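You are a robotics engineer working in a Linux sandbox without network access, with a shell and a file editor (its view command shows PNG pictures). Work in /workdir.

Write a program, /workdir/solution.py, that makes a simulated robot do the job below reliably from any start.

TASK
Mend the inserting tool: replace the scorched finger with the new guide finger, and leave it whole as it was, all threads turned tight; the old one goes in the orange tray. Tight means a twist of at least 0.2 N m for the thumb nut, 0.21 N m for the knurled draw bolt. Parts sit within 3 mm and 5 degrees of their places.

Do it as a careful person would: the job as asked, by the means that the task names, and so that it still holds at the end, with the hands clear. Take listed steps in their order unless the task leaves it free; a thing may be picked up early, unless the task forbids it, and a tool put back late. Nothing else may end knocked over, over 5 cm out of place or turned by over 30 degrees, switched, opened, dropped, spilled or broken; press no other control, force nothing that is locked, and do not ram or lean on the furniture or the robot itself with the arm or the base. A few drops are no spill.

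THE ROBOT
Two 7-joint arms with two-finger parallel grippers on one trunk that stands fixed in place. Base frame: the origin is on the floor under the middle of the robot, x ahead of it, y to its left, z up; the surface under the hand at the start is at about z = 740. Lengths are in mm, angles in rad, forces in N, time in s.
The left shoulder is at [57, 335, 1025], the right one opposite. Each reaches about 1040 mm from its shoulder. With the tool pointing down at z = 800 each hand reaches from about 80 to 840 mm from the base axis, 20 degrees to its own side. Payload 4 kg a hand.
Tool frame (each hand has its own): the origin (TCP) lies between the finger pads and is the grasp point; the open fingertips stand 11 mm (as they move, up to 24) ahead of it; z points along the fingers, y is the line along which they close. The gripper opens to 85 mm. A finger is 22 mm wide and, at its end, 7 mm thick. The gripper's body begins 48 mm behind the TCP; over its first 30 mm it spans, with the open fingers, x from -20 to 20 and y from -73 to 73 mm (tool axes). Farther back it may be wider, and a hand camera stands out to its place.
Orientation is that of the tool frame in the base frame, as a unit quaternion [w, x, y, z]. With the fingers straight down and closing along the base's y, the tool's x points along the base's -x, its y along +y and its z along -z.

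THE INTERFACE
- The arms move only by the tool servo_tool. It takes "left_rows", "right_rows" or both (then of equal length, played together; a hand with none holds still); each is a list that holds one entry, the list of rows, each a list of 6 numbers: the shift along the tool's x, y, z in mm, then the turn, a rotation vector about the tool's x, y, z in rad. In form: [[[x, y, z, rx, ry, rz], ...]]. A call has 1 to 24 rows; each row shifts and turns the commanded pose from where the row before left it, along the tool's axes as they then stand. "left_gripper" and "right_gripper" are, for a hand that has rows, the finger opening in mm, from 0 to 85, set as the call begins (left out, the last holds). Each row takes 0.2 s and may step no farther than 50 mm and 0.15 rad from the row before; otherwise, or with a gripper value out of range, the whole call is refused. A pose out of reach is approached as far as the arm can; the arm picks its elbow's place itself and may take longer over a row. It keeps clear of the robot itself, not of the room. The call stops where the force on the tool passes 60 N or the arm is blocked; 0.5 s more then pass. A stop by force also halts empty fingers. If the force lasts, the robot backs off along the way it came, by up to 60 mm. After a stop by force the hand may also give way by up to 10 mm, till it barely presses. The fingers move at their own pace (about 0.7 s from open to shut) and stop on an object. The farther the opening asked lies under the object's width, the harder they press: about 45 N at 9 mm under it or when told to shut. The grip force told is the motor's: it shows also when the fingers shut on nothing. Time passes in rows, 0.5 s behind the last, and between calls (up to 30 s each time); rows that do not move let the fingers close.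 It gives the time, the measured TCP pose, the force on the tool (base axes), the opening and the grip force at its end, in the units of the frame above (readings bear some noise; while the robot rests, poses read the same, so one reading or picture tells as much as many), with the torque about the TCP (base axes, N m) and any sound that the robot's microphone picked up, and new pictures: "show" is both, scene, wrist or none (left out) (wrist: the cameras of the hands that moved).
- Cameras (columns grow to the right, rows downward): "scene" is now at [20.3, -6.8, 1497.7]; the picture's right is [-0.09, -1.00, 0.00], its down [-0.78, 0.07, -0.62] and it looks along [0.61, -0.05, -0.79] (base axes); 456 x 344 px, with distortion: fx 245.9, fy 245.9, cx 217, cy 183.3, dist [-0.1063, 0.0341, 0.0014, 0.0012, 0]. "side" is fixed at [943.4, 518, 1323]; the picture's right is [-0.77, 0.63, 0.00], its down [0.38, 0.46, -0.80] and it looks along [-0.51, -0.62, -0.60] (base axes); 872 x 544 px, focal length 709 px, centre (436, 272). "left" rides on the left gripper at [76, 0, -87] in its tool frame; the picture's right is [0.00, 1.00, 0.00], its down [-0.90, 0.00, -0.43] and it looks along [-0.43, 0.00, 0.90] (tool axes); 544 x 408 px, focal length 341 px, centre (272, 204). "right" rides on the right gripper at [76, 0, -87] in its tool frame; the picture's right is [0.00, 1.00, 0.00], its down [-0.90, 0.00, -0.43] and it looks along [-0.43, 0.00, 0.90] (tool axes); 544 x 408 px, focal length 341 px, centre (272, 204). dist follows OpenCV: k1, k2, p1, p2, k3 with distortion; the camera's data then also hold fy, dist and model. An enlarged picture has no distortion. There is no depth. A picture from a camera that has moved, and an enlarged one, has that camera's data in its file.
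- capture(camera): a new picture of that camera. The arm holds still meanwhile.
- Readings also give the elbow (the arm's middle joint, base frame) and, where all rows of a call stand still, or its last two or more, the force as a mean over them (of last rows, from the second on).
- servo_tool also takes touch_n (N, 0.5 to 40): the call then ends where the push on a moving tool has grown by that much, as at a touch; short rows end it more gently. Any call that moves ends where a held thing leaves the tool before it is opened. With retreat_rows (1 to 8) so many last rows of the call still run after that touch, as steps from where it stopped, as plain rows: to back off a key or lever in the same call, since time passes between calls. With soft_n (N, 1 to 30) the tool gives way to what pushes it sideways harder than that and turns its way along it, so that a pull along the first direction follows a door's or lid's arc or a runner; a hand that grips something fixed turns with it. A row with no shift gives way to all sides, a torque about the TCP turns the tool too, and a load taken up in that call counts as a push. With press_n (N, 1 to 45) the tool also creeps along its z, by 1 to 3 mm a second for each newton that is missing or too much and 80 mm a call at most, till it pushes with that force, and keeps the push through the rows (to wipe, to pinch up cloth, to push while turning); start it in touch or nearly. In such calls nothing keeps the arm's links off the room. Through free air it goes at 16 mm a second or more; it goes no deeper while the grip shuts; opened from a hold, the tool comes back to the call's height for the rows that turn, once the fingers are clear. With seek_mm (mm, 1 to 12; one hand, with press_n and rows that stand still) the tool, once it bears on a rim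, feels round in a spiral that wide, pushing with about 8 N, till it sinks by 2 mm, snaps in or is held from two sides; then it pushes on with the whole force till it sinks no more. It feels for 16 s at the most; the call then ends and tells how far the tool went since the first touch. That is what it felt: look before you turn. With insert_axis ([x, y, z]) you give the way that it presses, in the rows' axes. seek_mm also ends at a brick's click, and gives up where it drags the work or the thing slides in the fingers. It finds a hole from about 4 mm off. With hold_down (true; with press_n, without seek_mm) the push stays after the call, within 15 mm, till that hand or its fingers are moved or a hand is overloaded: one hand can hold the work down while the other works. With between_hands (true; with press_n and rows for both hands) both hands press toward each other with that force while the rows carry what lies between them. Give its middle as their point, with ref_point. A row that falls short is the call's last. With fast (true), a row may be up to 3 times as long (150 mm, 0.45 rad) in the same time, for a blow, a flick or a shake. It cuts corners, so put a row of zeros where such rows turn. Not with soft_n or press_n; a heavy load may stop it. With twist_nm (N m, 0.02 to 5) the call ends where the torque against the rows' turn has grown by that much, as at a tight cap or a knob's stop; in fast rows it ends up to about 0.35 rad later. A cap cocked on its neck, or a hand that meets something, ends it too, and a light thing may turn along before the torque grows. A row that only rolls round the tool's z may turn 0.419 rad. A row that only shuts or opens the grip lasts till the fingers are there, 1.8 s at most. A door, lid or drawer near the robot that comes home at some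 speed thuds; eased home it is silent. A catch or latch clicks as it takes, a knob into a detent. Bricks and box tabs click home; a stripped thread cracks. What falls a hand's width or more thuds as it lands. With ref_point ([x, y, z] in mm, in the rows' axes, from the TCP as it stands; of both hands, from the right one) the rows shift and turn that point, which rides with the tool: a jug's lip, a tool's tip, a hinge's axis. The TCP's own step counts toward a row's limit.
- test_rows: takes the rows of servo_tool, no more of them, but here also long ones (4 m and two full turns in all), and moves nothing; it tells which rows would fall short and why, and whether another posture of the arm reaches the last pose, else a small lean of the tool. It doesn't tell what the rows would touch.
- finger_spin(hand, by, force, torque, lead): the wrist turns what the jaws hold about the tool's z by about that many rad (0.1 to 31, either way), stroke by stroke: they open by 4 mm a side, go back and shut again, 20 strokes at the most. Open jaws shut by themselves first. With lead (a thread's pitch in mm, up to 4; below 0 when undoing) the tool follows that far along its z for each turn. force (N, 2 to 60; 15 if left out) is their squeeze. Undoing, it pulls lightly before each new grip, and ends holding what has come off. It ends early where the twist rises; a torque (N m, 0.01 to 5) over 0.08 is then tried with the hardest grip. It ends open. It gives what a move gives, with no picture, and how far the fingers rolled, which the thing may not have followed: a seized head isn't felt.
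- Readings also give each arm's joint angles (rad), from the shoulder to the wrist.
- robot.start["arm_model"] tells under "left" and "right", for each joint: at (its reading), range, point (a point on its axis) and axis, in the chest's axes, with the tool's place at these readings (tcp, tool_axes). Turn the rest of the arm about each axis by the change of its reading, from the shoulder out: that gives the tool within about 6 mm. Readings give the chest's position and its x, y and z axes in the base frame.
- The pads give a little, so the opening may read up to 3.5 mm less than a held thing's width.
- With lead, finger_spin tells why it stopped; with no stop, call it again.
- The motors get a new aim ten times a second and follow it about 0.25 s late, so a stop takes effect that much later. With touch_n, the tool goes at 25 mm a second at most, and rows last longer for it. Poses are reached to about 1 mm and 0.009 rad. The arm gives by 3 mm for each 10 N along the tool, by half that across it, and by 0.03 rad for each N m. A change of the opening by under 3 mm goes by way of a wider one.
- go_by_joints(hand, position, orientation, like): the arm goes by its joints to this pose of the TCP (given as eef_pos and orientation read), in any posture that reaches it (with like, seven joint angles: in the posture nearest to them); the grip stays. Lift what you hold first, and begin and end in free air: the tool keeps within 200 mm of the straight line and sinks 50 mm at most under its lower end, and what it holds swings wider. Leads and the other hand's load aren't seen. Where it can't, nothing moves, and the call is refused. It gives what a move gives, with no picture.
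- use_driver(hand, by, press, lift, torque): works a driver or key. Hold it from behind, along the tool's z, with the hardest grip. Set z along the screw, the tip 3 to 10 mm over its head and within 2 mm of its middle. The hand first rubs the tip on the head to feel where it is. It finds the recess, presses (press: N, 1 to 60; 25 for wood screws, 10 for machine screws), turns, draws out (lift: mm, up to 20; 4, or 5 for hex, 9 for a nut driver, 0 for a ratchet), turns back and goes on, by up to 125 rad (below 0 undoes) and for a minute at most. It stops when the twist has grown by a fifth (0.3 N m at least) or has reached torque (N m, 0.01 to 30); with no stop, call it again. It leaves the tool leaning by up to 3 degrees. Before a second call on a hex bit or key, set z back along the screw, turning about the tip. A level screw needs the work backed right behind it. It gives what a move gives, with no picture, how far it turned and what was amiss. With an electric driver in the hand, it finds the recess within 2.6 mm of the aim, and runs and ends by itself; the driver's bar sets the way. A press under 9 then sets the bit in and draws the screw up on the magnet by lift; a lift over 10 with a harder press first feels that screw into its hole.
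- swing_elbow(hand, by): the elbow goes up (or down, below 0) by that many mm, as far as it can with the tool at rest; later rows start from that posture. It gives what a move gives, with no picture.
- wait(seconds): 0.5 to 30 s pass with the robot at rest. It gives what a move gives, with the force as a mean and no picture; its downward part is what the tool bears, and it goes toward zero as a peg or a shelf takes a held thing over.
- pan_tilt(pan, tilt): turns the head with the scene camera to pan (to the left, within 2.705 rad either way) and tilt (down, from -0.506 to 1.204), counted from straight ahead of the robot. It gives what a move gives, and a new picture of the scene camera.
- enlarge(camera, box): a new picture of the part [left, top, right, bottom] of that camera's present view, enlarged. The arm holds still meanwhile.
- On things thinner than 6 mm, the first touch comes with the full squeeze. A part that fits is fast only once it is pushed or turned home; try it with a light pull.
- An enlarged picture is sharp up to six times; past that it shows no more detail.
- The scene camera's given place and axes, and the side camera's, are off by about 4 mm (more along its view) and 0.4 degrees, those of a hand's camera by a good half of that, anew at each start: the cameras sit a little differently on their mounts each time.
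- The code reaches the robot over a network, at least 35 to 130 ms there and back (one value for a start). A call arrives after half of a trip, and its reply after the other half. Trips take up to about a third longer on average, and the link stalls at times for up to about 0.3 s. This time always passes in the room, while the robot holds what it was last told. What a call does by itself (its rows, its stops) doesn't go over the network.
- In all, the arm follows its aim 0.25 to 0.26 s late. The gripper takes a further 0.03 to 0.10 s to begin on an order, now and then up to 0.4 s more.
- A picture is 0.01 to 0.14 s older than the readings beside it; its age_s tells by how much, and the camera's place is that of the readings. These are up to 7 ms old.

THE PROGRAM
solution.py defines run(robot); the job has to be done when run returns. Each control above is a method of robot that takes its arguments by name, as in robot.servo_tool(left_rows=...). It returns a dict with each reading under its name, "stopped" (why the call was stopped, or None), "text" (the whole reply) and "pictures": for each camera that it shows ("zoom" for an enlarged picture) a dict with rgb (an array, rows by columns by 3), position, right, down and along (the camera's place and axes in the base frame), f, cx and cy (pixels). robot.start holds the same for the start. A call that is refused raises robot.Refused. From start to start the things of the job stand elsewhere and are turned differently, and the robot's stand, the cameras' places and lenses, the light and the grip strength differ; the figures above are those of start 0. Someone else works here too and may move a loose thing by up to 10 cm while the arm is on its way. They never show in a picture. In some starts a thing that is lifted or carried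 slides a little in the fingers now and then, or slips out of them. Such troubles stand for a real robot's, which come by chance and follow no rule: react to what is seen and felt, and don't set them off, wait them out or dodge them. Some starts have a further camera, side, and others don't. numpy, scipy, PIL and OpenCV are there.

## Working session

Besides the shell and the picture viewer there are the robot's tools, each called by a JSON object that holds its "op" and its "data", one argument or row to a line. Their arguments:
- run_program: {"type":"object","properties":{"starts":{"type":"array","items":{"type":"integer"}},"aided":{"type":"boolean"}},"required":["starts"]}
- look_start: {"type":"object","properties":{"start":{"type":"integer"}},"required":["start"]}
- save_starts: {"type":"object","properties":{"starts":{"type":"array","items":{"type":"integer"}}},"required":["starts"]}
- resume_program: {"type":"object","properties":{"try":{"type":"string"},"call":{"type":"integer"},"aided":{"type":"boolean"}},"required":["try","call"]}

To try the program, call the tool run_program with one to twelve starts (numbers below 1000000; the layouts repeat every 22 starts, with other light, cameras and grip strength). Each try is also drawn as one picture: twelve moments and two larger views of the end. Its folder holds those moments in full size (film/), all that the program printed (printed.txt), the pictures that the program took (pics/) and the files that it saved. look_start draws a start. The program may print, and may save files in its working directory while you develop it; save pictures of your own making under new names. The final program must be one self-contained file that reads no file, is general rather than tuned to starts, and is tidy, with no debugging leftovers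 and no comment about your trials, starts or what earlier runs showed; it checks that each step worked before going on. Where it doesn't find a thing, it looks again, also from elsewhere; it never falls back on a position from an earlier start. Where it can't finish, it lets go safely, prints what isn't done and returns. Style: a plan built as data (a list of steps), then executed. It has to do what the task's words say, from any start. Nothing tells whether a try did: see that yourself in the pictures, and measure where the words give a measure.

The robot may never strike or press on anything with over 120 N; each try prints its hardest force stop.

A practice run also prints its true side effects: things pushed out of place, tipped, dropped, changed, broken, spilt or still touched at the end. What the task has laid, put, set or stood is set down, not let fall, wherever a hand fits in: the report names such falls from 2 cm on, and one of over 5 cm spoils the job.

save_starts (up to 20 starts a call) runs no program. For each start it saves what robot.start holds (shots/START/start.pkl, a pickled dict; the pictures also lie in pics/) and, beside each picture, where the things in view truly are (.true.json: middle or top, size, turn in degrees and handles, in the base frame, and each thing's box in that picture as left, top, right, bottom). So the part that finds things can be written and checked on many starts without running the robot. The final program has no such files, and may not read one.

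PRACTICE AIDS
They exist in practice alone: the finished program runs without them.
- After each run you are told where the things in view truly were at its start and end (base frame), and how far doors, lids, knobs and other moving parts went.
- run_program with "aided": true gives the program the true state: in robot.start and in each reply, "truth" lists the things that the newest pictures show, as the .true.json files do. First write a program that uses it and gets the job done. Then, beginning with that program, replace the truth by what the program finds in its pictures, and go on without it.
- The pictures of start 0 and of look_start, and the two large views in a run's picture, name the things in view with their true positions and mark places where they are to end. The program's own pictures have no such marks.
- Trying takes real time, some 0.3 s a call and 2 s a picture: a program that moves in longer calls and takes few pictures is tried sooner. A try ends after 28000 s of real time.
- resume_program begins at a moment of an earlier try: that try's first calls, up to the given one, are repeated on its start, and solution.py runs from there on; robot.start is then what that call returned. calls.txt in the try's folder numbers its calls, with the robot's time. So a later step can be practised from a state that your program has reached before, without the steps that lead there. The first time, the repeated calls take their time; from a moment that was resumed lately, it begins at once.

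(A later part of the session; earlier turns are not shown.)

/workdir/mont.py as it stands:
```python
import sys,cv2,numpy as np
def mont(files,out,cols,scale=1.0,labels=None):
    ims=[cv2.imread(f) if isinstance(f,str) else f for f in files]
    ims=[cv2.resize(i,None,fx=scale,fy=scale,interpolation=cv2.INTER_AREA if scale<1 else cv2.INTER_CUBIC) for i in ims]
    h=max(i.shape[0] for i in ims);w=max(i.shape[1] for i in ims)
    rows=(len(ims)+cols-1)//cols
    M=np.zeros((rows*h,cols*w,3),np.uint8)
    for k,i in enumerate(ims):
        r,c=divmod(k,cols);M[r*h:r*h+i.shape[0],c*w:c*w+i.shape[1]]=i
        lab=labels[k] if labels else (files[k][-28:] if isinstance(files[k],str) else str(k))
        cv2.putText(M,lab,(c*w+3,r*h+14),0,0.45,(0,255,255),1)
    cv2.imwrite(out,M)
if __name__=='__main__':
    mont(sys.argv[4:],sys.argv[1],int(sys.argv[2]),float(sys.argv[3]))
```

```bash
cd /workdir && grep -n -E "^(>|!!|===)" runs/072_start141/log.txt | grep -v -E "> (sighting|height|lower)" | cut -c1-250 | awk '!s[substr($0,index($0,":"))]++' | head -120
```

```text
1:=== 14 bring ['new finger', 'tool'] call 259 t=0
9:> study new finger [731.4  14.5 744.8] tilt 93
14:> from_two_sides 0.77 [704.8 -15.6 760.7] tilt 93 
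15:> located new finger flange [704.8 -15.6 760.7] TRUE-belief [-1.3 -0.5 -0.4] at [729.0, 13.0, 758.0] yaw 49.0 (belief -131) tilt 93 (belief 93) 12s
16:> choose new finger flange->table left barred ('tool',) gripyaw 0 tilt 104 off [-23.1   0.   -8.8] to [549.   56.2 747. ] yaw 139 tilt 93 posture [13.   1.4 -1.5] [235.9   0.6  -0.2] 2.3s gaps 3.1 4.4
19:> take new finger flange TRUE-belief [-1.3 -0.5 -0.4] at [729.0, 13.0, 758.0] yaw 49.0 (belief -131) tilt 93 (belief 93)
25:> taken new finger TRUE-belief [-0.8 -0.4 -0. ] at [729.0, 12.0, 774.0] yaw 46.0 (belief -130) tilt 93 (belief 93)
26:> choose new finger hand->table left barred ('tool',) gripyaw 0 tilt 104 off [-22.    0.   -8.7] to [548.6  55.7 747. ] yaw 140 tilt 93 posture [12.1  1.5 -1.5] [236.    0.6  -0.3] 1.6s gaps 17.5 3.3
30:> load new finger TRUE-belief [-1.1  1.4 -0.1] at [577.0, 32.0, 779.0] yaw -41.0 (belief 142) tilt 93 (belief 93)
37:> released new finger TRUE-belief [-0.2  0.9 -0.8] at [578.0, 32.0, 744.0] yaw -40.0 (belief 140) tilt 93 (belief 93)
38:> choose new finger table->holder right barred () gripyaw 180 tilt 55 off [-24.2   0.   78.9] to [ 604.8 -123.4  744.4] yaw 46 tilt 0 posture [ 8.   1.7 -2.1] [384.2   0.6  -0.2] 1.5s gaps -1.9 20.0
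50:> calibrated right [711.2  67.3 740.4] 45.16 [-1.3 -0.7 -0.3] [ 0.3  0.2 -0.2] [1.7 0.5 0. ]
54:> located new finger table [550.9  55.1 747. ] TRUE-belief [-2.9  1.3 -0.8] at [578.0, 32.0, 744.0] yaw -40.0 (belief 141) tilt 93 (belief 93) 2s
55:> choose new finger table->holder right barred () gripyaw 180 tilt 66 off [-24.4   0.   72.9] to [ 604.8 -123.4  744.4] yaw 46 tilt 0 posture [31.4  1.5 -2.1] [395.6   1.   -0.3] 1.5s gaps -0.5 11.3
57:> take new finger table TRUE-belief [-2.9  1.3 -0.8] at [578.0, 32.0, 744.0] yaw -40.0 (belief 141) tilt 93 (belief 93)
65:> taken new finger TRUE-belief [-2.4  1.9 -0.4] at [577.0, 32.0, 759.0] yaw -41.0 (belief 143) tilt 93 (belief 93)
66:> choose new finger hand->holder right barred () gripyaw 180 tilt 66 off [-24.    0.1  72.9] to [ 604.8 -123.4  744.4] yaw 46 tilt 0 posture [30.8  1.5 -2.1] [395.8   1.   -0.3] 0.1s gaps 3.3 11.3
68:!! the new finger slipped out of the hand; trying again
70:> recover new finger lost TRUE-belief [   2.3   -6.4 -133. ] at [584.0, 25.0, 744.0] yaw -39.0 (belief 135) tilt 93 (belief 93)
80:> study new finger [ 728.7 -117.   743.9] tilt 90
86:> from_two_sides 0.26 [ 690.7 -140.3  743.9] tilt 90 
87:> study new finger [ 679.3 -152.   743.9] tilt 90
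93:> from_two_sides 0.37 [ 662.7 -158.7  743.9] tilt 90 
101:> study new finger [ 656.7 -166.1  744.8] tilt 93
106:> from_two_sides 0.25 [ 699.8 -131.4  743.9] tilt 90 
107:> study new finger [562.3 107.8 743.9] tilt 90
112:> from_two_sides 0.39 [576.  143.5 747. ] tilt 93 
120:> study new finger [757.9 -96.3 743.9] tilt 90
126:> from_two_sides 0.26 [777.2 -77.5 744.1] tilt 90 
134:> study new finger [ 709.5 -130.7  743.9] tilt 90
140:> from_two_sides 0.31 [ 736.7 -105.9  744. ] tilt 90 
141:> study new finger [ 347.  -233.5  744.8] tilt 93
147:> from_two_sides 0.14 [ 359.5 -253.2  747. ] tilt 93 
155:> located new finger table [576.  143.5 747. ] TRUE-belief [ 18.2 -81.2  -0.8] at [584.0, 25.0, 744.0] yaw -39.0 (belief 75) tilt 93 (belief 93) 66s
156:> choose new finger table->tool left barred () gripyaw 0 tilt 55 off [-24.2   0.   64.9] to [705.9  86.6 758.9] yaw -75 tilt 0 posture [110.4   1.5   0.6] [161.1   0.8   2.1] 0.6s gaps 1.4 4.5
162:> located new finger table [573.3 140.9 747. ] TRUE-belief [ 21.  -78.6  -0.8] at [584.0, 25.0, 744.0] yaw -39.0 (belief 75) tilt 93 (belief 93) 2s
163:> choose new finger table->tool left barred () gripyaw 0 tilt 55 off [-24.2   0.   64.9] to [705.9  86.6 758.9] yaw -75 tilt 0 posture [111.3   1.5   0.6] [161.1   0.8   2.1] 0.5s gaps 1.4 4.5
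165:> take new finger table TRUE-belief [ 21.  -78.6  -0.8] at [584.0, 25.0, 744.0] yaw -39.0 (belief 75) tilt 93 (belief 93)
172:> taken new finger TRUE-belief [ 21.1 -77.7 -16.5] at [584.0, 25.0, 744.0] yaw -39.0 (belief 76) tilt 93 (belief 93)
173:> choose new finger hand->tool left barred () gripyaw 0 tilt 55 off [-23.6   0.   64.8] to [705.9  86.6 758.9] yaw -75 tilt 0 posture [110.7   1.5   0.6] [160.8   0.8   2.1] 0.0s gaps 16.5 4.1
262:!! the new finger does not go in; gripping it anew
264:> choose new finger hand->table left barred ('tool',) gripyaw 0 tilt 55 off [-23.6   0.   64.8] to [550.8 183.3 747. ] yaw -135 tilt 93 posture [160.1   0.8   2. ] [61.4  1.6 -0.8] 0.6s gaps 20.0 0.9
267:> load new finger TRUE-belief [ 113.9 -137.8  -28.3] at [691.0, 72.0, 797.0] yaw 165.0 (belief -137) tilt 0 (belief 93)
274:> released new finger TRUE-belief [   5.3 -184.2   -0.8] at [584.0, 25.0, 744.0] yaw -39.0 (belief -135) tilt 93 (belief 93)
275:> choose new finger table->tool left barred () gripyaw 0 tilt 55 off [-24.2   0.   50.9] to [705.9  86.6 758.9] yaw -75 tilt 0 posture [71.1  1.5 -0.8] [160.3   0.8   2.1] 0.4s gaps 2.2 4.2
279:!! the new finger is not as it was left; looking for it
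287:> study new finger [585.3  25.5 744.8] tilt 93
292:> from_two_sides 0.64 [613.9   2.2 745.1] tilt 86 
293:> located new finger table [613.9   2.2 745.1] TRUE-belief [ 0.2 -1.5 -3.6] at [584.0, 25.0, 744.0] yaw -39.0 (belief -129) tilt 93 (belief 86) 11s
294:> choose new finger table->holder left barred () gripyaw 90 tilt 66 off [ 0.  24.4 72.8] to [ 604.8 -123.4  744.4] yaw 46 tilt 0 posture [267.1   0.4  -0.6] [323.8   1.    0.4] 1.6s gaps 7.1 2.1
296:> take new finger table TRUE-belief [ 0.2 -1.5 -3.6] at [584.0, 25.0, 744.0] yaw -39.0 (belief -129) tilt 93 (belief 86)
304:!! the fingers did not find the new finger; trying again
312:> study new finger [590.6  31.5 743.9] tilt 90
317:> from_two_sides 0.46 [566.9  61.6 751.4] tilt 91 
318:> study new finger [468.4 166.2 743.9] tilt 90
323:> from_two_sides 0.26 [509.6 208.1 743.9] tilt 90 
331:> study new finger [ 716.1 -123.   744.8] tilt 93
336:> from_two_sides 0.25 [ 676.7 -149.5  747. ] tilt 93 
337:> study new finger [584.  209.8 743.9] tilt 90
342:> from_two_sides 0.49 [553.5 181.9 743.9] tilt 90 
350:> located new finger table [553.5 181.9 743.9] TRUE-belief [   8.3 -177.4   -0.9] at [589.0, 32.0, 743.0] yaw 39.0 (belief 135) tilt 90 (belief 90) 35s
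351:> choose new finger table->holder left barred () gripyaw 90 tilt 55 off [ 0.  24.1 64.9] to [ 604.8 -123.4  744.4] yaw 46 tilt 0 posture [71.   1.5  2.3] [301.2   0.6   0.5] 1.2s gaps 1.7 8.1
355:> located new finger table [548.7 176.9 743.9] TRUE-belief [  13.1 -172.5   -0.9] at [589.0, 32.0, 743.0] yaw 39.0 (belief 136) tilt 90 (belief 90) 3s
356:> choose new finger table->holder left barred () gripyaw 90 tilt 55 off [ 0.  24.1 64.9] to [ 604.8 -123.4  744.4] yaw 46 tilt 0 posture [76.6  1.5  2.3] [301.2   0.6   0.5] 1.2s gaps 1.7 8.1
358:> take new finger table TRUE-belief [  13.1 -172.5   -0.9] at [589.0, 32.0, 743.0] yaw 39.0 (belief 136) tilt 90 (belief 90)
367:> taken new finger TRUE-belief [  13.5 -171.6  -17. ] at [589.0, 32.0, 743.0] yaw 39.0 (belief 135) tilt 90 (belief 90)
368:> choose new finger hand->holder left barred () gripyaw 90 tilt 55 off [-0.  23.3 65. ] to [ 604.8 -123.4  744.4] yaw 46 tilt 0 posture [76.   1.5  2.3] [300.    0.6   0.5] 0.0s gaps 16.8 8.6
458:> choose new finger hand->table left barred ('holder',) gripyaw 90 tilt 55 off [-0.  23.3 65. ] to [ 471. -237.  747.] yaw 136 tilt 93 posture [303.5   0.5   0.6] [30.7  1.4  1.8] 1.4s gaps 20.0 0.5
462:> load new finger TRUE-belief [ 92.2 240.6 -80.8] at [589.0, 32.0, 743.0] yaw 39.0 (belief 135) tilt 90 (belief 93)
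469:> released new finger TRUE-belief [ 91.9 241.3  -1.8] at [589.0, 32.0, 743.0] yaw 39.0 (belief 136) tilt 90 (belief 93)
470:> choose new finger table->holder left barred () gripyaw 90 tilt 55 off [ 0.  24.1 78.9] to [ 604.8 -123.4  744.4] yaw 46 tilt 0 posture [28.8  1.4  1.9] [302.2   0.6   0.5] 1.3s gaps 0.5 20.0
474:> located new finger table [ 477.5 -230.7  747. ] TRUE-belief [ 84.2 235.3  -1.8] at [589.0, 32.0, 743.0] yaw 39.0 (belief 135) tilt 90 (belief 93) 2s
475:> choose new finger table->holder left barred () gripyaw 90 tilt 55 off [ 0.  24.1 78.9] to [ 604.8 -123.4  744.4] yaw 46 tilt 0 posture [23.8  1.4  1.9] [302.2   0.6   0.5] 1.3s gaps 0.5 20.0
477:> take new finger table TRUE-belief [ 84.2 235.3  -1.8] at [589.0, 32.0, 743.0] yaw 39.0 (belief 135) tilt 90 (belief 93)
484:> taken new finger TRUE-belief [ 84.8 235.5 -17.5] at [589.0, 32.0, 743.0] yaw 39.0 (belief 135) tilt 90 (belief 93)
485:> choose new finger hand->holder left barred () gripyaw 90 tilt 55 off [ 0.  23.6 79.3] to [ 604.8 -123.4  744.4] yaw 46 tilt 0 posture [23.7  1.4  1.8] [301.7   0.6   0.5] 0.0s gaps 15.7 20.0
491:> recover new finger lost TRUE-belief [ -9.1 167.4 -96.7] at [589.0, 32.0, 743.0] yaw 39.0 (belief -14) tilt 90 (belief 41)
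501:> study new finger [ 720.3 -118.8  744.8] tilt 93
506:> from_two_sides 0.24 [ 683.9 -144.2  743.9] tilt 90 
507:> study new finger [ 628.3 -158.6  743.9] tilt 90
512:> from_two_sides 0.21 [ 668.  -146.1  747. ] tilt 93 
520:> study new finger [890.7   1.8 744.8] tilt 93
525:> from_two_sides 0.31 [871.5 -12.1 745.2] tilt 79 
526:> study new finger [ 936.6 -180.9  743.9] tilt 90
534:> from_two_sides 0.02 [ 980.5 -188.7  773.9] tilt 108 
544:> study new finger [589.6  31.3 743.9] tilt 90
549:> from_two_sides 0.47 [565.8  62.8 751. ] tilt 90 
550:> located new finger table [565.8  62.8 751. ] TRUE-belief [-1.2 -0.6 -7.6] at [589.0, 32.0, 743.0] yaw 39.0 (belief 39) tilt 90 (belief 90) 50s
551:> choose new finger table->table left barred ('tool',) gripyaw -90 tilt 76 off [-0.  24.5  3. ] to [553.8 200.7 747. ] yaw 39 tilt 93 posture [60.4  1.5  0.3] [143.2   1.2   0.2] 4.2s gaps 6.1 4.6
568:> from_two_sides 0.50 [565.2  61.8 750.9] tilt 91 
569:> study new finger [759.  -94.  743.9] tilt 90
574:> from_two_sides 0.26 [ 719.3 -119.5  743.9] tilt 90 
582:> located new finger table [565.2  61.8 750.9] TRUE-belief [-0.5  0.4 -7.6] at [589.0, 32.0, 743.0] yaw 39.0 (belief 39) tilt 90 (belief 91) 22s
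583:> choose new finger table->holder right barred () gripyaw 90 tilt 55 off [ 0.  24.1 78.9] to [ 604.8 -123.4  744.4] yaw 46 tilt 0 posture [85.7  1.1 -2.2] [204.5   1.4  -0.6] 1.8s gaps -2.1 20.0
587:> take new finger table TRUE-belief [-0.5  0.4 -7.6] at [589.0, 32.0, 743.0] yaw 39.0 (belief 39) tilt 90 (belief 91)
603:> study new finger [ 685.1 -147.8  743.9] tilt 90
608:> from_two_sides 0.42 [ 715.4 -122.2  743.9] tilt 90 
609:> study new finger [770.1 -87.3 743.9] tilt 90
615:> from_two_sides 0.26 [789.1 -69.  744.2] tilt 90 
623:> study new finger [ 668.8 -284.2  743.9] tilt 90
625:!! MOVED inserting tool leaflet [848.0, -142.0, 873.0] [849.0, -145.0, 873.0] by call 613
631:> from_two_sides 0.09 [ 701.4 -303.5  743.9] tilt 90 
632:> study new finger [ 623.8 -162.5  743.9] tilt 90
638:> from_two_sides 0.48 [ 652.7 -130.1  747.1] tilt 93 
646:> located new finger table [ 652.7 -130.1  747.1] TRUE-belief [-41.1 193.5  -1.8] at [589.0, 32.0, 743.0] yaw 39.0 (belief 54) tilt 90 (belief 93) 38s
647:> choose new finger table->holder right barred () gripyaw 180 tilt 55 off [-24.2   0.   50.9] to [ 604.8 -123.4  744.4] yaw 46 tilt 0 posture [285.1   0.2  -2.3] [381.2   0.7  -0.3] 0.9s gaps 2.3 10.9
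651:> located new finger table [ 652.8 -131.9  747.1] TRUE-belief [-40.  194.4  -1.8] at [589.0, 32.0, 743.0] yaw 39.0 (belief 52) tilt 90 (belief 93) 3s
652:> choose new finger table->holder right barred () gripyaw 180 tilt 55 off [-24.2   0.   50.9] to [ 604.8 -123.4  744.4] yaw 46 tilt 0 posture [292.8   0.2  -2.5] [381.2   0.7  -0.3] 0.8s gaps 2.2 10.9
654:> take new finger table TRUE-belief [-40.  194.4  -1.8] at [589.0, 32.0, 743.0] yaw 39.0 (belief 52) tilt 90 (belief 93)
670:> study new finger [ 716.5 -125.9  743.9] tilt 90
675:> from_two_sides 0.30 [ 741.5 -110.1  747. ] tilt 93 
676:> study new finger [ 630.2 -160.   743.9] tilt 90
682:> from_two_sides 0.32 [ 607.5 -192.2  749.5] tilt 84 
691:> study new finger [878.3  -6.3 743.9] tilt 90
697:> from_two_sides 0.23 [857.3 -25.8 747.2] tilt 93 
698:> study new finger [677.7 -13.9 757.5] tilt 90
703:> from_two_sides 0.19 [705.  -30.3 760.6] tilt 93 
718:> study new finger [779.8 -82.3 744.8] tilt 93
723:> from_two_sides 0.25 [ 738.4 -111.2  743.9] tilt 90 
724:> study new finger [ 511.  -397.3  743.9] tilt 90
```

```bash
cd /workdir && sed -n '50,112p' runs/072_start141/log.txt | sed -e 's/ el \[[^]]*\] \[[^]]*\]//' | cut -c1-220; ls runs/072_start141/pics | grep png | head -30 | tr '\n' ' '
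```

```text
> calibrated right [711.2  67.3 740.4] 45.16 [-1.3 -0.7 -0.3] [ 0.3  0.2 -0.2] [1.7 0.5 0. ]
  #290 [677.4] r rows=7 gripp=85.0: [562.7  36.6 871.1] lean [-0.1 -0.1] y-20 F [-0.5 -0.6  0.5] T 0.01 op 85.1 0 j7 -1.1
  #291 capture right None
> sighting 0.25 [550.9  55.1 747. ] tilt 93 (match 0.31)
> located new finger table [550.9  55.1 747. ] TRUE-belief [-2.9  1.3 -0.8] at [578.0, 32.0, 744.0] yaw -40.0 (belief 141) tilt 93 (belief 93) 2s
> choose new finger table->holder right barred () gripyaw 180 tilt 66 off [-24.4   0.   72.9] to [ 604.8 -123.4  744.4] yaw 46 tilt 0 posture [31.4  1.5 -2.1] [395.6   1.   -0.3] 1.5s gaps -0.5 11.3
  #292 capture side None
> take new finger table TRUE-belief [-2.9  1.3 -0.8] at [578.0, 32.0, 744.0] yaw -40.0 (belief 141) tilt 93 (belief 93)
  #293 [685.0] r rows=24 gripp=17.0: [606.6   8.4 801.4] lean [-20.3  16.6] y141 F [-0.2  0.6  0.3] T 0.01 op 17.3 0 j7 1.9
  #294 [686.0] r rows=2: [606.5   8.4 801.4] lean [-20.3  16.7] y140 F [ 0.5  0.2 -1.2] T -0.04 op 17.3 0 j7 1.9
  #295 [687.0] r rows=2: [607.4   7.2 801.4] lean [-20.3  16.7] y140 F [ 0.3  0.5 -0.6] T 0.01 op 17.3 0 j7 1.9
  #296 [689.0] r rows=7 touch=5: [608.6   7.9 766.4] lean [-20.3  16.7] y140 F [0.2 0.  1.8] T 0.02 op 16.7 0 j7 1.9
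  #297 [690.0] r rows=2: [606.2   7.7 766.7] lean [-20.5  16.5] y141 F [ 1.8 -0.1  0.4] T -0.01 op 17.2 0 j7 1.9
  #298 [691.2] r rows=1 gripp=0.0: [606.4   7.5 766.8] lean [-20.6  16.4] y141 F [ 0.4 -0.1  0.5] T 0.01 op 7.3 44 j7 1.9
  #299 [692.7] r rows=4 touch=8: [605.4   7.5 781.4] lean [-20.6  16.4] y141 F [-0.6  0.  -0.7] T 0.01 op 7.3 44 j7 1.9
> taken new finger TRUE-belief [-2.4  1.9 -0.4] at [577.0, 32.0, 759.0] yaw -41.0 (belief 143) tilt 93 (belief 93)
> choose new finger hand->holder right barred () gripyaw 180 tilt 66 off [-24.    0.1  72.9] to [ 604.8 -123.4  744.4] yaw 46 tilt 0 posture [30.8  1.5 -2.1] [395.8   1.   -0.3] 0.1s gaps 3.3 11.3
  #300 [696.3] r rows=6: [607.4   8.5 899.1] lean [-20.2  16.7] y141 F [ 1.2 -0.5  2.3] T 0.01 op 0.1 35 j7 1.9 stopped in row 6 (right hand): the held thing left the tool; the commanded pose is now the measured one
!! the new finger slipped out of the hand; trying again
  #301 capture side None
> recover new finger lost TRUE-belief [   2.3   -6.4 -133. ] at [584.0, 25.0, 744.0] yaw -39.0 (belief 135) tilt 93 (belief 93)
  #302 [697.5] r rows=1 gripp=17.0: [606.9   8.  897.3] lean [-20.4  16.6] y141 F [-0.2  0.2  0. ] T -0.01 op 16.7 0 j7 1.9
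  #303 [698.7] r rows=3: [605.6   8.6 932.8] lean [-20.1  16.6] y141 F [ 0.5 -0.2 -0.3] T 0.0 op 16.7 0 j7 1.9
  #304 [700.2] r rows=4 gripp=85.0: [602.1  -6.5 912.5] lean [-9.3 15.9] y120 F [ 0.3 -0.4  0.6] T 0.01 op 85.2 0 j7 1.5
  #305 capture right None
> sighting 0.11 [740.4 -27.6 757.5] tilt 90 (match 0.50)
> sighting 0.32 [784.2 -75.2 747. ] tilt 93 (match 0.70)
> sighting 0.57 [760.4 -94.6 743.9] tilt 90 (match 0.69)
> sighting 0.48 [ 710.9 -129.6  743.9] tilt 90 (match 0.53)
> sighting 0.10 [745.7  26.9 747. ] tilt 93 (match 0.48)
> study new finger [ 728.7 -117.   743.9] tilt 90
  #306 [703.7] r rows=5 gripp=85.0: [ 716.7 -120.6  923.2] lean [3.2 1.2] y100 F [-0.3  0.6 -0.4] T 0.01 op 85.2 0 j7 1.3
  #307 capture right None
  #308 [704.8] r rows=1: [ 716.3 -120.9  940. ] lean [3.2 1.2] y100 F [0.5 0.1 0.2] T 0.05 op 85.2 0 j7 1.3
  #309 [709.7] r rows=21 gripp=85.0: [ 716.4 -122.8  927.6] lean [3.3 1. ] y-40 F [ 0.2  0.3 -0.7] T -0.01 op 85.2 0 j7 -1.1
  #310 capture right None
> from_two_sides 0.26 [ 690.7 -140.3  743.9] tilt 90 
> study new finger [ 679.3 -152.   743.9] tilt 90
  #311 [711.6] r rows=1: [ 715.7 -122.6  956. ] lean [3.3 1. ] y-40 F [ 0.6 -0.7 -0.5] T 0.03 op 85.2 0 j7 -1.1
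  #312 [715.8] r rows=18 gripp=85.0: [ 678.7 -151.1  927.4] lean [ 0.2 -0. ] y80 F [ 0.4  0.  -0.8] T 0.05 op 85.2 0 j7 0.9
  #313 capture right None
  #314 [717.4] r rows=4 gripp=85.0: [ 678.1 -150.9  928.4] lean [0. 0.] y100 F [1.  0.1 0.6] T -0.01 op 85.2 0 j7 1.2
  #315 capture right None
> from_two_sides 0.37 [ 662.7 -158.7  743.9] tilt 90 
  #316 [722.4] r rows=17 gripp=85.0: [ 540.    45.3 1014.4] lean [17.4 -6. ] y-20 F [0.3 0.8 0.1] T 0.01 op 85.2 0 j7 -1.3
  #317 capture right None
> sighting 0.12 [648.3   2.1 757.5] tilt 90 (match 0.50)
> sighting 0.29 [ 624.6 -187.8  747. ] tilt 93 (match 0.66)
> sighting 0.18 [ 621.6 -177.7  743.9] tilt 90 (match 0.49)
> sighting 0.13 [280.4 -24.9 743.9] tilt 90 (match 0.37)
> sighting 0.19 [571.4 145.4 743.9] tilt 90 (match 0.35)
> study new finger [ 656.7 -166.1  744.8] tilt 93
  #318 [726.7] r rows=8 gripp=85.0: [ 640.6 -167.6  868.4] lean [ 0.1 -0. ] y-0 F [-0.5  0.3 -0.5] T 0.0 op 85.2 0 j7 -0.4
  #319 capture right None
  #320 [727.9] r rows=2 gripp=85.0: [ 640.4 -167.2  869.5] lean [0.1 0.1] y-0 F [ 0.9  0.2 -0.6] T -0.02 op 85.2 0 j7 -0.4
  #321 capture right None
> from_two_sides 0.25 [ 699.8 -131.4  743.9] tilt 90 
> study new finger [562.3 107.8 743.9] tilt 90
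  #322 [731.5] r rows=8 gripp=85.0: [544.9 113.9 872.7] lean [-0.2 -0.2] y-20 F [-0.1  0.4 -0.3] T 0.0 op 85.2 0 j7 -1.2
  #323 capture right None
  #324 [736.3] r rows=20 gripp=85.0: [568.4  94.8 870.5] lean [-0.1  0.1] y120 F [ 0.2  0.8 -0.1] T 0.01 op 85.2 0 j7 1.2
  #325 capture right None
> from_two_sides 0.39 [576.  143.5 747. ] tilt 93 
315_left.png 317_left.png 319_left.png 320_side.png 329_left.png 337_right.png 339_right.png 341_right.png 344_right.png 346_right.png 347_side.png 357_side.png 361_right.png 363_right.png 366_right.png 370_right.png 372_right.png 374_right.png 376_right.png 378_right.png 380_right.png 382_right.png 384_right.png 386_right.png 389_right.png 391_right.png 394_right.png 397_right.png 400_right.png 402_right.png 
```

```bash
cd /workdir && cat src/c_see.py
```

```text
# ---------------------------------------------------------------- seeing

BENCH_GREY = np.array([0.43, 0.455, 0.5], np.float32)


def best_first(results):
    """Results that begin with their score, in falling order."""
    return sorted(results, key=lambda result: -result[0])


def within(x, low, high, soft):
    return np.clip(0.5 + np.minimum(x - low, high - x) / soft, 0, 1)


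def doubled(directions):
    """Directions in a picture with their angles doubled, so that opposite ones agree."""
    x, y = np.moveaxis(directions, -1, 0)
    return np.stack([x * x - y * y, 2 * x * y], -1)


class View:
    """A picture with its camera. Colours are judged against the table's colour in it."""

    def __init__(self, picture, table=None):
        self.f = np.array([picture["f"], picture.get("fy", picture["f"])])
        self.centre = np.array([picture["cx"], picture["cy"]]) - 0.5
        rgb = np.asarray(picture["rgb"], np.float32) / 255
        if picture.get("dist") is not None:
            K = np.r_[np.c_[np.diag(self.f), self.centre], [UP]]
            rgb = cv2.undistort(rgb, K, np.array(picture["dist"], float))
        self.rgb = cv2.GaussianBlur(rgb, (0, 0), 0.7)
        self.lab = cv2.cvtColor(self.rgb, cv2.COLOR_RGB2Lab)
        self.size = np.array(rgb.shape[1::-1])
        self.given = np.array(picture["position"]), np.c_[picture["right"], picture["down"], picture["along"]]
        self.origin, self.axes = self.given
        self.table, self.maps = self.commonest_grey() if table is None else table, {}
        self.hidden = np.zeros(rgb.shape[:2], np.uint8)

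    def commonest_grey(self):
        colours = self.rgb[::4, ::4].reshape(-1, 3)
        r, g, b = np.log((colours + 0.01) / BENCH_GREY).T
        grey = (np.abs(r - b + 0.05) < 0.25) & (np.abs(g - (r + b) / 2) < 0.05) & (np.abs(g) < 0.5)
        return np.median(colours[grey], 0) if grey.any() else BENCH_GREY

    def remount(self, mount, shift=0.0):
        """Correct the given camera pose by a shift and a turn in the camera's own axes."""
        origin, axes = self.given
        self.origin, self.axes = origin + axes @ mount[:3] + shift, axes @ turn(mount[3:])

    def pixel(self, points):
        local = (np.asarray(points, float) - self.origin) @ self.axes
        return self.centre + self.f * local[..., :2] / np.maximum(local[..., 2:], 1.0)

    def ground(self, pixel, z):
        ray = self.axes @ np.r_[(pixel - self.centre) / self.f, 1]
        return self.origin + ray * (z - self.origin[2]) / min(ray[2], -1e-3)

    def shows(self, pixels, hidden=None):
        """Which pixels lie in the picture and are not hidden."""
        seen = np.all((pixels >= 3) & (pixels <= self.size - 4), -1)
        columns, rows = pixels[seen].round().astype(int).T
        seen[seen] = (self.hidden if hidden is None else hidden)[rows, columns] == 0
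        return seen

    @staticmethod
    def sample(image, pixels):
        return cv2.remap(image, pixels.astype(np.float32), None, cv2.INTER_LINEAR)

    @staticmethod
    def fill(image, pixels, value, margin=0):
        polygon = (np.clip(pixels, -2000, 2000) * 8).round().astype(np.int32)
        cv2.fillConvexPoly(image, polygon, value, shift=3)
        if margin:
            cv2.polylines(image, [polygon], True, value, 2 * margin, shift=3)

    def hulls(self, shape, p=np.zeros(3), Q=LEVEL):
        """Each piece with the points and the pixels of its outline, the lowest piece first."""
        for piece in sorted(shape, key=lambda piece: round((piece.points @ Q[2].round()).max(), 1)):
            pixels = self.pixel(piece.points @ Q.T + p)
            order = cv2.convexHull(pixels.astype(np.float32), returnPoints=False)[:, 0]
            yield piece, piece.points[order], pixels[order]

    def mask(self, pieces, margin=0):
        covered = np.zeros_like(self.hidden)
        for _, _, pixels in self.hulls(pieces):
            self.fill(covered, pixels, 1, margin)
        return covered

    def likeness(self, colour):
        """For each pixel, how well it fits one of COLOURS, "table" or "warm", from 0 to 1."""
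        if colour not in self.maps:
            rgb = self.rgb * (BENCH_GREY / self.table)
            r, g, b = np.moveaxis(np.log((cv2.blur(rgb, (3, 3)) + 0.01) / (BENCH_GREY + 0.01)), 2, 0)
            if colour == "warm":
                like = within(r - b, 0.38, 9, 0.1)
            elif colour == "table":
                like = (within(r - b, -0.25, 0.13, 0.06) * within(g - (r + b) / 2, -0.08, 0.05, 0.03)
                        * within(g, -0.55, 0.55, 0.2))
            else:
                h, s, v = np.moveaxis(cv2.cvtColor(rgb.astype(np.float32), cv2.COLOR_RGB2HSV), 2, 0)
                h0, h1, s0, s1, v0, v1 = COLOURS[colour]
                like = within((h + 90) % 360 - 90, h0, h1, 8) * within(s, s0, s1, 0.1) * within(v, v0, v1, 0.1)
                table = self.likeness("table")
                if colour == "black":
                    darker = (v + 0.01) / (cv2.morphologyEx(v, cv2.MORPH_CLOSE, np.ones((41, 41))) + 0.01)
                    table = table * within(darker, 0.8, 9, 0.1)
                like = like * (1 - table)
            self.maps[colour] = like.astype(np.float32)
        return self.maps[colour]

    def plain(self, area):
        """The part of an area that has the area's commonest colour."""
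        if not area.any():
            return area
        difference = (self.lab - np.median(self.lab[area], 0)) * [0.6, 1, 1]
        return area & (np.linalg.norm(difference, axis=2) < 7)

    def grain(self, known):
        """For each pixel that no known piece stands on, the doubled direction of a colour edge there."""
        slopes = np.stack([cv2.Sobel(self.lab, -1, *way, scale=1 / 8) for way in ((1, 0), (0, 1))], -1)
        grain = doubled(slopes).sum(2)
        grain[self.mask([piece for piece in known if piece.solid and not piece.floor], margin=2) + self.hidden > 0] = 0
        return cv2.GaussianBlur(grain / (np.linalg.norm(grain, axis=2, keepdims=True) + 4), (0, 0), 1)

    def stands_free(self, pieces, known):
        """The share of the pieces' surroundings that is table or a known piece."""
        surroundings = self.mask(pieces, margin=7) > self.mask(pieces, margin=3)
        free = np.maximum(self.likeness("table"), self.mask(known, margin=2) | self.hidden)
        return free[surroundings].mean() if surroundings.any() else 0.0

    def match(self, kind, p, Q, slack, taken):
        """Slide the thing's coloured silhouette by up to slack pixels: the best score and position."""
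        middle = p + Q @ kind.middle
        pixels = self.pixel(kind.points @ Q.T + p)
        step = max(1.0, np.ptp(pixels, axis=0).max() / 56)
        corner, slide = pixels.min(0) - 4 * step, int(np.ceil(slack / step))
        width, height = (np.ptp(pixels, axis=0) / step).astype(int) + 9
        names = [None, *sorted({piece.colour for piece in kind.shape} - {None})]
        labels = np.zeros((height, width), np.uint8)
        for piece, _, outline in self.hulls(kind.shape, p, Q):
            self.fill(labels, (outline - corner) / step, 1 + names.index(piece.colour))
        body = (labels > 0).astype(np.uint8)
        rim = cv2.dilate(body, np.ones((7, 7))) - cv2.dilate(body, np.ones((3, 3)))
        warp = np.c_[np.eye(2) * step, corner - slide * step]

        def window(image, outside):
            return cv2.warpAffine(image, warp, (width + 2 * slide, height + 2 * slide),
                                  flags=cv2.INTER_LINEAR | cv2.WARP_INVERSE_MAP, borderValue=outside)

        def mean(image, area):
            return np.maximum(cv2.matchTemplate(image, np.float32(area / max(area.sum(), 1)), cv2.TM_CCORR), 0)

        unseen, others = window(self.hidden, 1) > 0, window(taken, 0) > 0
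        too_broad = np.ones((int(3 * cv2.distanceTransform(body, cv2.DIST_L2, 3).max()) + 6,) * 2)
        likes = [cv2.morphologyEx(window(self.likeness(name), 0) * ~others, cv2.MORPH_TOPHAT, too_broad)
                 for name in names[1:]]
        score = 1
        for k, like in enumerate(likes):
            score = score * mean(np.where(unseen, np.float32(0.3), like), labels == k + 2) ** (1 / len(likes))
        apart = 0.7 * (1 - np.max(likes, 0)) + 0.3 * np.maximum(window(self.likeness("table"), 0), others)
        score = score * mean(np.where(unseen, 0.7, apart).astype(np.float32), rim)
        row, column = np.unravel_index(np.argmax(score), score.shape)
        found = self.ground(self.pixel(middle) + (np.array([column, row]) - slide) * step, middle[2])
        return float(score[row, column]), p + found - middle

    def search(self, kind, attitudes, level, taken, likely=lambda spot: True):
        """Scores and poses, the best first, of the places where a thing may rest in one of the attitudes."""
        colours = {piece.colour for piece in kind.shape} - {None}
        seen = [self.likeness(colour) * (self.hidden + taken == 0) > 0.5 for colour in colours]
        scarce = min(seen, key=np.sum)
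        tries, places = [], []
        for column, row in itertools.product(*(range(40, size, 80) for size in self.size)):
            spot = self.ground(np.array([column, row]), level)
            near = scarce[max(row - 70, 0):row + 70, max(column - 70, 0):column + 70]
            if near.sum() < 8 or norm(flat(spot)) > 1300:
                continue
            for Q in attitudes:
                score, p = self.match(kind, kind.resting(spot, Q), Q, 48, taken)
                if score > 0.15 and likely(p + Q @ kind.middle):
                    tries.append((score, p + Q @ kind.middle, p, Q))
        for _, middle, p, Q in best_first(tries):
            if len(places) < 6 and all(norm(middle - other) > 0.6 * np.ptp(kind.points) for other, _ in places):
                places.append((middle, self.match_near(kind, p, Q, taken)))
        return best_first(found for _, found in places)

    def match_near(self, kind, p, Q, taken):
        """The best score and pose close to a given one."""
        middle, tries = p + Q @ kind.middle, []
        for angle in np.radians((0, -3, 3, -6, 6, -9, 9) if kind.fold or lying(Q) else (0,)):
            turned = about_z(angle) @ Q
            tries.append((*self.match(kind, middle - turned @ kind.middle, turned, 14, taken), turned))
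        return best_first(tries)[0]

    def outline(self, shape, p, Q):
        """Points (in the shape's axes) along the visible outlines, with their outward normals."""
        points, normals, covered = [], [], self.hidden.copy()
        for piece, corners, pixels in reversed(list(self.hulls(shape, p, Q))):
            if piece.traced:
                sides = np.roll(pixels, -1, 0) - pixels
                lengths = np.linalg.norm(sides, axis=1) + 1e-9
                ends = np.cumsum(lengths)
                s = np.linspace(0, ends[-1], int(np.clip(ends[-1] / 3, 10, 140)), endpoint=False)
                k = np.searchsorted(ends, s, side="right")
                t = (1 - (ends[k] - s) / lengths[k])[:, None]
                seen = self.shows(pixels[k] + t * sides[k], covered)
                points.append(((1 - t) * corners[k] + t * np.roll(corners, -1, 0)[k])[seen])
                normals.append((sides[k, ::-1] * [1, -1] / lengths[k, None])[seen])
            self.fill(covered, pixels, 1, margin=2 if piece.solid or piece.colour else 1)
        return np.concatenate(points), np.concatenate(normals)

    def edges(self, spots, normals, reach):
        """The strongest colour edge within reach along each normal: its offset and a weight."""
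        steps = np.arange(-reach - 1.5, reach + 1.6, 0.5)
        across = normals[:, None, ::-1] * [1, -1]
        line = spots[:, None] + steps[:, None] * normals[:, None]
        colours = sum(self.sample(self.lab, line + k * across) for k in (-1, 0, 1)) * [0.2, 0.33, 0.33]
        slope = np.linalg.norm(colours[:, 4:] - colours[:, :-4], axis=2)
        steps, rows = steps[2:-2], np.arange(len(spots))
        k = 1 + np.argmax((slope * (1 - 0.4 * (steps / (reach + 0.5)) ** 2))[:, 1:-1], 1)
        a, b, c = slope[rows, k - 1], slope[rows, k], slope[rows, k + 1]
        peak = (b >= a) & (b >= c)
        shift = np.where(peak, 0.25 * (a - c) / np.minimum(a - 2 * b + c, -1e-6), 0)
        return steps[k] + shift, peak * np.clip((b - 1.2) / 4, 0, 1)


def fit_edges(views, shape, pose_of, spread, reaches=(6, 4, 2.5, 2, 2)):
    """Adjust the values behind pose_of, from 0, until the shape's outlines lie on the pictures' edges.

    Spread tells how far off each value may be. Returns the values and the share of the outline
    that the pictures bear out."""
    spread = np.array(spread, float)
    values = np.zeros(len(spread))
    for reach in reaches:
        p, Q = pose_of(values)
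        marks = []
        for view in views:
            points, normals = view.outline(shape, p, Q)
            if len(points) < 8:
                return values, 0.0
            spots = view.pixel(points @ Q.T + p)
            offset, weight = view.edges(spots, normals, reach)
            marks.append((view, points, normals, spots + normals * offset[:, None], weight))

        def misses(values):
            p, Q = pose_of(values)
            return np.concatenate([np.sum((view.pixel(points @ Q.T + p) - edge) * normals, 1)
                                   for view, points, normals, edge, _ in marks])

        weight = np.concatenate([mark[-1] for mark in marks])
        miss = misses(values)
        slopes = np.array([(misses(values + 0.01 * step) - miss) / 0.01 for step in np.diag(spread)]).T
        step = np.zeros(len(values))
        for scale in np.geomspace(reach, reach / 4, 6):
            w = weight / (1 + ((miss + slopes @ step) / scale) ** 2) ** 2
            stiffness = slopes.T @ (w[:, None] * slopes) + np.eye(len(step))
            step = -np.linalg.solve(stiffness, slopes.T @ (w * miss) + values / spread)
        values = values + step * spread
    return values, float(np.mean(weight * (np.abs(misses(values)) < 0.6 * reaches[-1])))


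def fit_pose(views, kind, p, Q, shift=(5, 5, 0.2), twist=(1e-3, 1e-3, 0.1)):
    """Refine a thing's pose about its middle: the share of its outline borne out, and the pose."""
    middle = p + Q @ kind.middle

    def pose_of(values):
        turned = turn(values[3:]) @ Q
        return middle + values[:3] - turned @ kind.middle, turned

    spins = kind.fold or lying(Q)
    values, support = fit_edges(views, kind.shape, pose_of, [*shift, *twist[:2], twist[2] if spins else 1e-6])
    return (support, *pose_of(values))


def sighting(view, kind, score, p, Q):
    """Refine a colour match by the edges: how sure it is, from 0 to 1, and the pose."""
    if score < 0.3:
        return 0.0, p, Q
    starts = [p] + [p + 2.5 * heading(a) for a in around(4)]
    shift = (5, 5, 2 if kind is TRAY else 0.2)
    support, p, Q = best_first(fit_pose([view], kind, start, Q, shift) for start in starts)[0]
    return score * support, p, Q


def by_outline(views, known, kind, poses, reach, lifts):
    """Slide a thing's outline over the edges that are not of known pieces: scores and poses, the best first.

    From each pose the thing is shifted up to reach across the table and raised by each of the lifts."""
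    steps = np.arange(-reach, reach + 1, 2.0)
    shifts = np.array(list(itertools.product(steps, steps, lifts)))
    grains, tries = [view.grain(known) for view in views], []
    for p, Q in poses:
        votes = [np.zeros((len(shifts), 1))]
        for view, grain in zip(views, grains):
            points, normals = (every[::2] for every in view.outline(kind.shape, p, Q))
            if len(points):
                pixels = view.pixel(points @ Q.T + p + shifts[:, None])
                votes.append(np.sum(view.sample(grain, pixels) * doubled(normals), 2))
        votes = np.concatenate(votes, 1)
        scores = votes.sum(1) / np.sqrt(votes.shape[1])
        tries.append((scores.max(), p + shifts[scores.argmax()], Q))
    return best_first(tries)


def from_two_sides(views, known, kind, spot, lifts):
    """How a thing rests near a spot of the table, on a floor or propped up: how sure that is, and the pose."""
    def likeliest(attitudes, lifts):
        return by_outline(views, known, kind, [(kind.resting(spot, Q), Q) for Q in attitudes], 12, lifts)[:3]

    def evidence(fit):
        sureness, p, Q = fit
        return sureness * np.sqrt(sum(len(view.outline(kind.shape, p, Q)[0]) for view in views))

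    fits = []
    for rest in kind.rests:
        for _, p, Q in likeliest(kind.attitudes(rest, 72), lifts):
            fits.append(fit_pose(views, kind, p, Q, (5, 5, 2 if kind is TRAY else 0.3)))
        for _, p, Q in likeliest(kind.propped(rest), (0, 4, 9)):
            support, p, Q = fit_pose(views, kind, p, Q, (3, 3, 3), (0.1, 0.1, 0.1))
            fits.append((support - 0.13, p, Q))
    support, p, Q = max(fits, key=evidence)
    free = np.mean([view.stands_free([piece.moved(p, Q) for piece in kind.shape], known) for view in views])
    return support * min(free + 0.1, 1), p, Q
```

```bash
cd /workdir && python3 -c "
import mont
mont.mont(['runs/072_start141/pics/%d_right.png'%k for k in (346,361,363,374,380,386)],'v/m141.png',2,1.2)
"
```

```text
(no output)
```

View /workdir/v/m141.png

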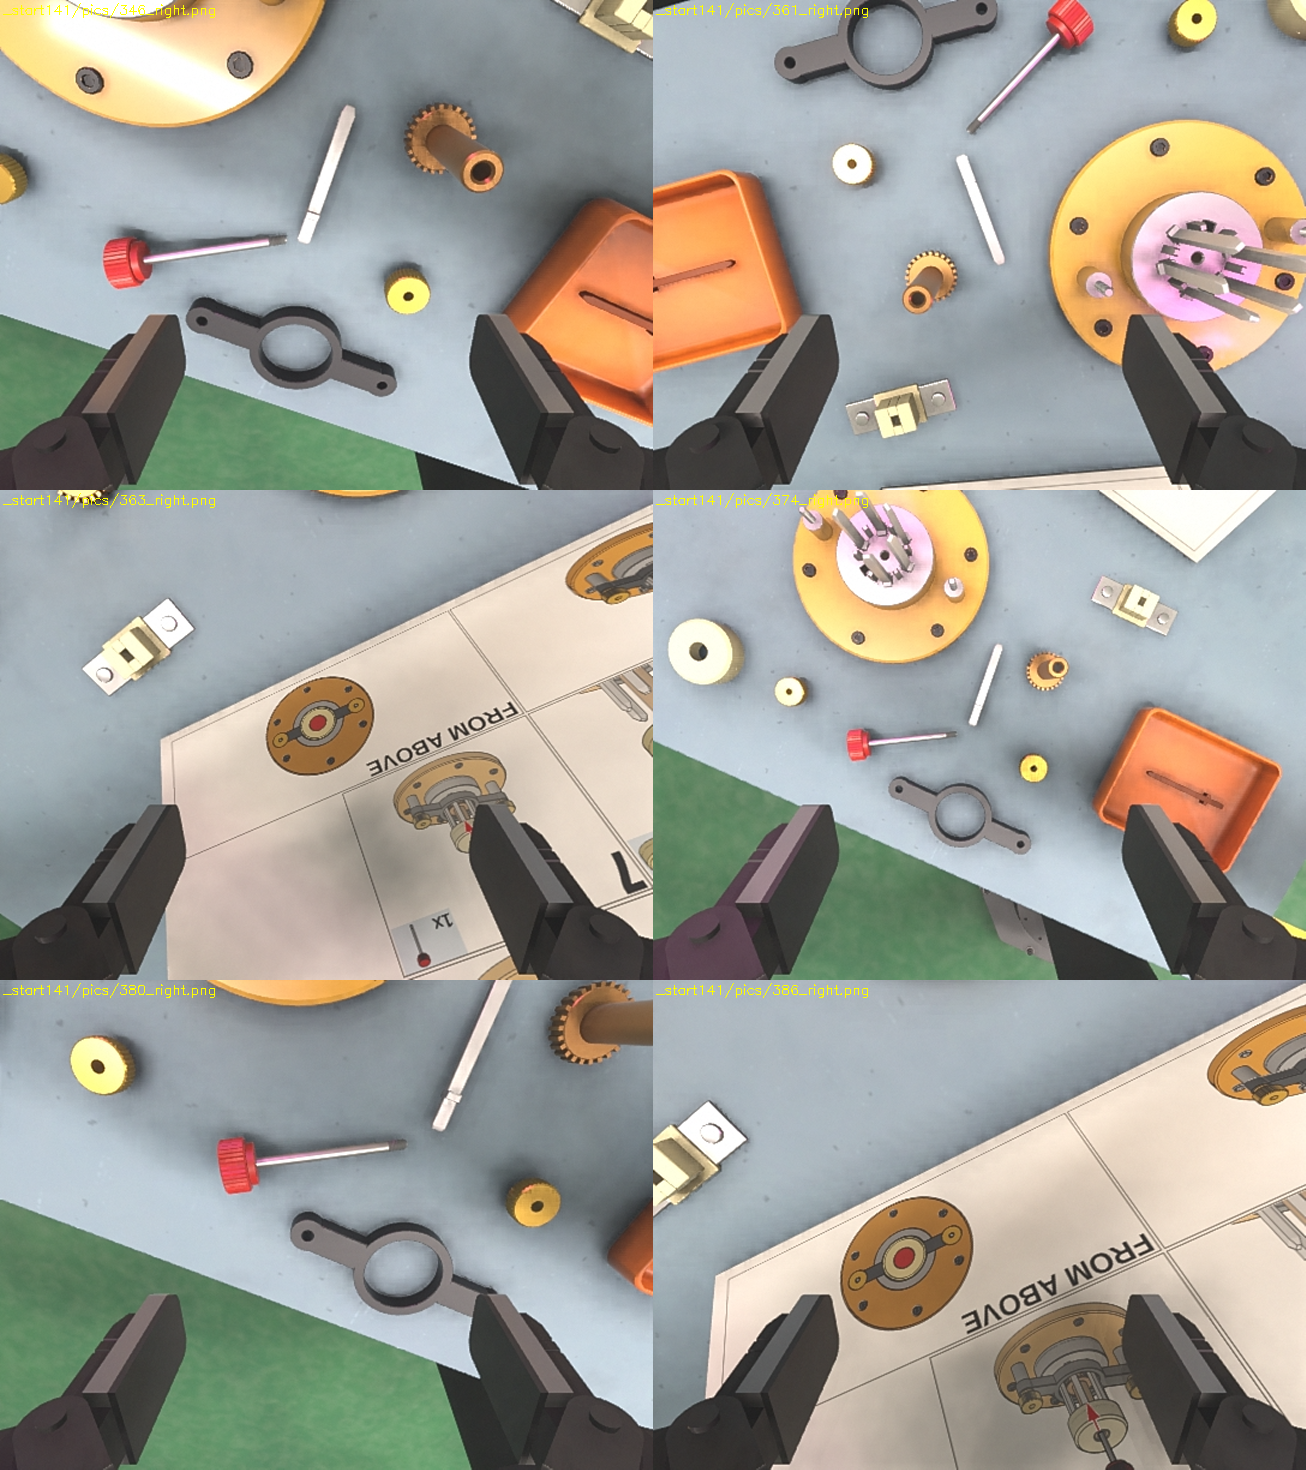

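```bash
cd /workdir && cp sol_070.py solution.py && sed -n '623,626p' runs/072_start141/log.txt | cut -c1-260; grep -n -B3 "MOVED" runs/072_start141/log.txt | sed -n '6,40p' | sed -e 's/ T .* j7/ j7/' | cut -c1-260; head -3 t1[0-5].py | cut -c1-200
```

```text
> study new finger [ 668.8 -284.2  743.9] tilt 90
  #612 [1220.6] r rows=1: [ 548.9   44.4 1023.6] lean [17.4 -6.1] y-20 F [ 0.8  0.3 -0.1] T -0.01 op 85.1 0 j7 -1.2 el [8 7 0] [ 246 -150 1356]
!! MOVED inserting tool leaflet [848.0, -142.0, 873.0] [849.0, -145.0, 873.0] by call 613
  #613 [1223.5] r rows=11 gripp=85.0: [ 675.2 -301.4  994. ] lean [ 0.1 -0.1] y-60 F [-0.6 -0.3 -0.2] T 0.05 op 85.1 0 j7 -1.1 el [1 8 0] [ 361 -318 1321]
743-> from_two_sides 0.24 [ 930.3 -394.8  743.9] tilt 90 
744-> study new finger [ 781.2 -210.8  743.9] tilt 90
745-  #677 [1346.6] r rows=2: [ 769.6 -408.7 1010.7] lean [35.3 -4.2] y-47 F [ 0.4  0.  -0.7] j7 -1.0 el [-4  6 -5] [ 290 -439 1363]
746:!! MOVED inserting tool leaflet [849.0, -145.0, 873.0] [828.0, -101.0, 884.0] by call 678
747-  #678 [1349.8] r rows=13 gripp=85.0: [ 731.6 -216.8 1013.1] lean [16.1  3. ] y41 F [  4.2 -10.6  24.9] j7 0.2 el [-2  9 -9] [ 372 -386 1302]
748-  #679 capture right None
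749:!! MOVED inserting tool leaflet [828.0, -101.0, 884.0] [829.0, -107.0, 883.0] by call 680
750-  #680 [1352.2] r rows=7 gripp=85.0: [ 730.1 -209.1 1010. ] lean [13.8  2.5] y80 F [10.8 -8.1 25.7] j7 0.9 el [ -1   9 -10] [ 389 -386 1283]
751-  #681 capture right None
752-> from_two_sides 0.05 [ 811.3 -247.4  747. ] tilt 93 
753:!! MOVED inserting tool leaflet [829.0, -107.0, 883.0] [812.0, -41.0, 902.0] by call 682
--
759-> sighting 0.17 [725.6  15.1 743.9] tilt 90 (match 0.52)
760-> sighting 0.42 [796.3 -29.3 743.9] tilt 90 (match 0.47)
761-> study new finger [ 625.4 -141.1  744.8] tilt 93
762:!! MOVED inserting tool leaflet [812.0, -41.0, 902.0] [806.0, -50.0, 913.0] by call 684
--
767-> choose new finger tool->tool left barred () gripyaw -90 tilt 0 off [ 0.   0.  76.5] to [705.9  86.6 758.9] yaw 105 tilt 0 posture [34.7  1.4 -0.7] [34.7  1.4 -0.7] 0.1s gaps 2.4 2.4
768-  #687 capture side None
769-> take new finger tool TRUE-belief [19.  -5.6 -0.7] at [725.0, 81.0, 797.0] yaw 45.0 (belief 105) tilt 0 (belief 0)
770:!! MOVED inserting tool leaflet [806.0, -50.0, 913.0] [836.0, -213.0, 873.0] by call 688
==> t10.py <==
from sv import *
def doubled(v):
    return np.stack([v[..., 0] ** 2 - v[..., 1] ** 2, 2 * v[..., 0] * v[..., 1]], -1)

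==> t11.py <==
from t10 import *
def fine(kind,rest):
    """the rest, and propped up"""

==> t12.py <==
from t11 import *
def one(c):
    run,step,call,name,tp,ta=c

==> t13.py <==
from sv import *
from t10 import pairs
ims=[]

==> t14.py <==
import sys,re,glob
from ld import *
np.set_printoptions(precision=1,suppress=True,linewidth=200)

==> t15.py <==
import sys,re,glob
from ld import *
np.set_printoptions(precision=1,suppress=True,linewidth=200)
```

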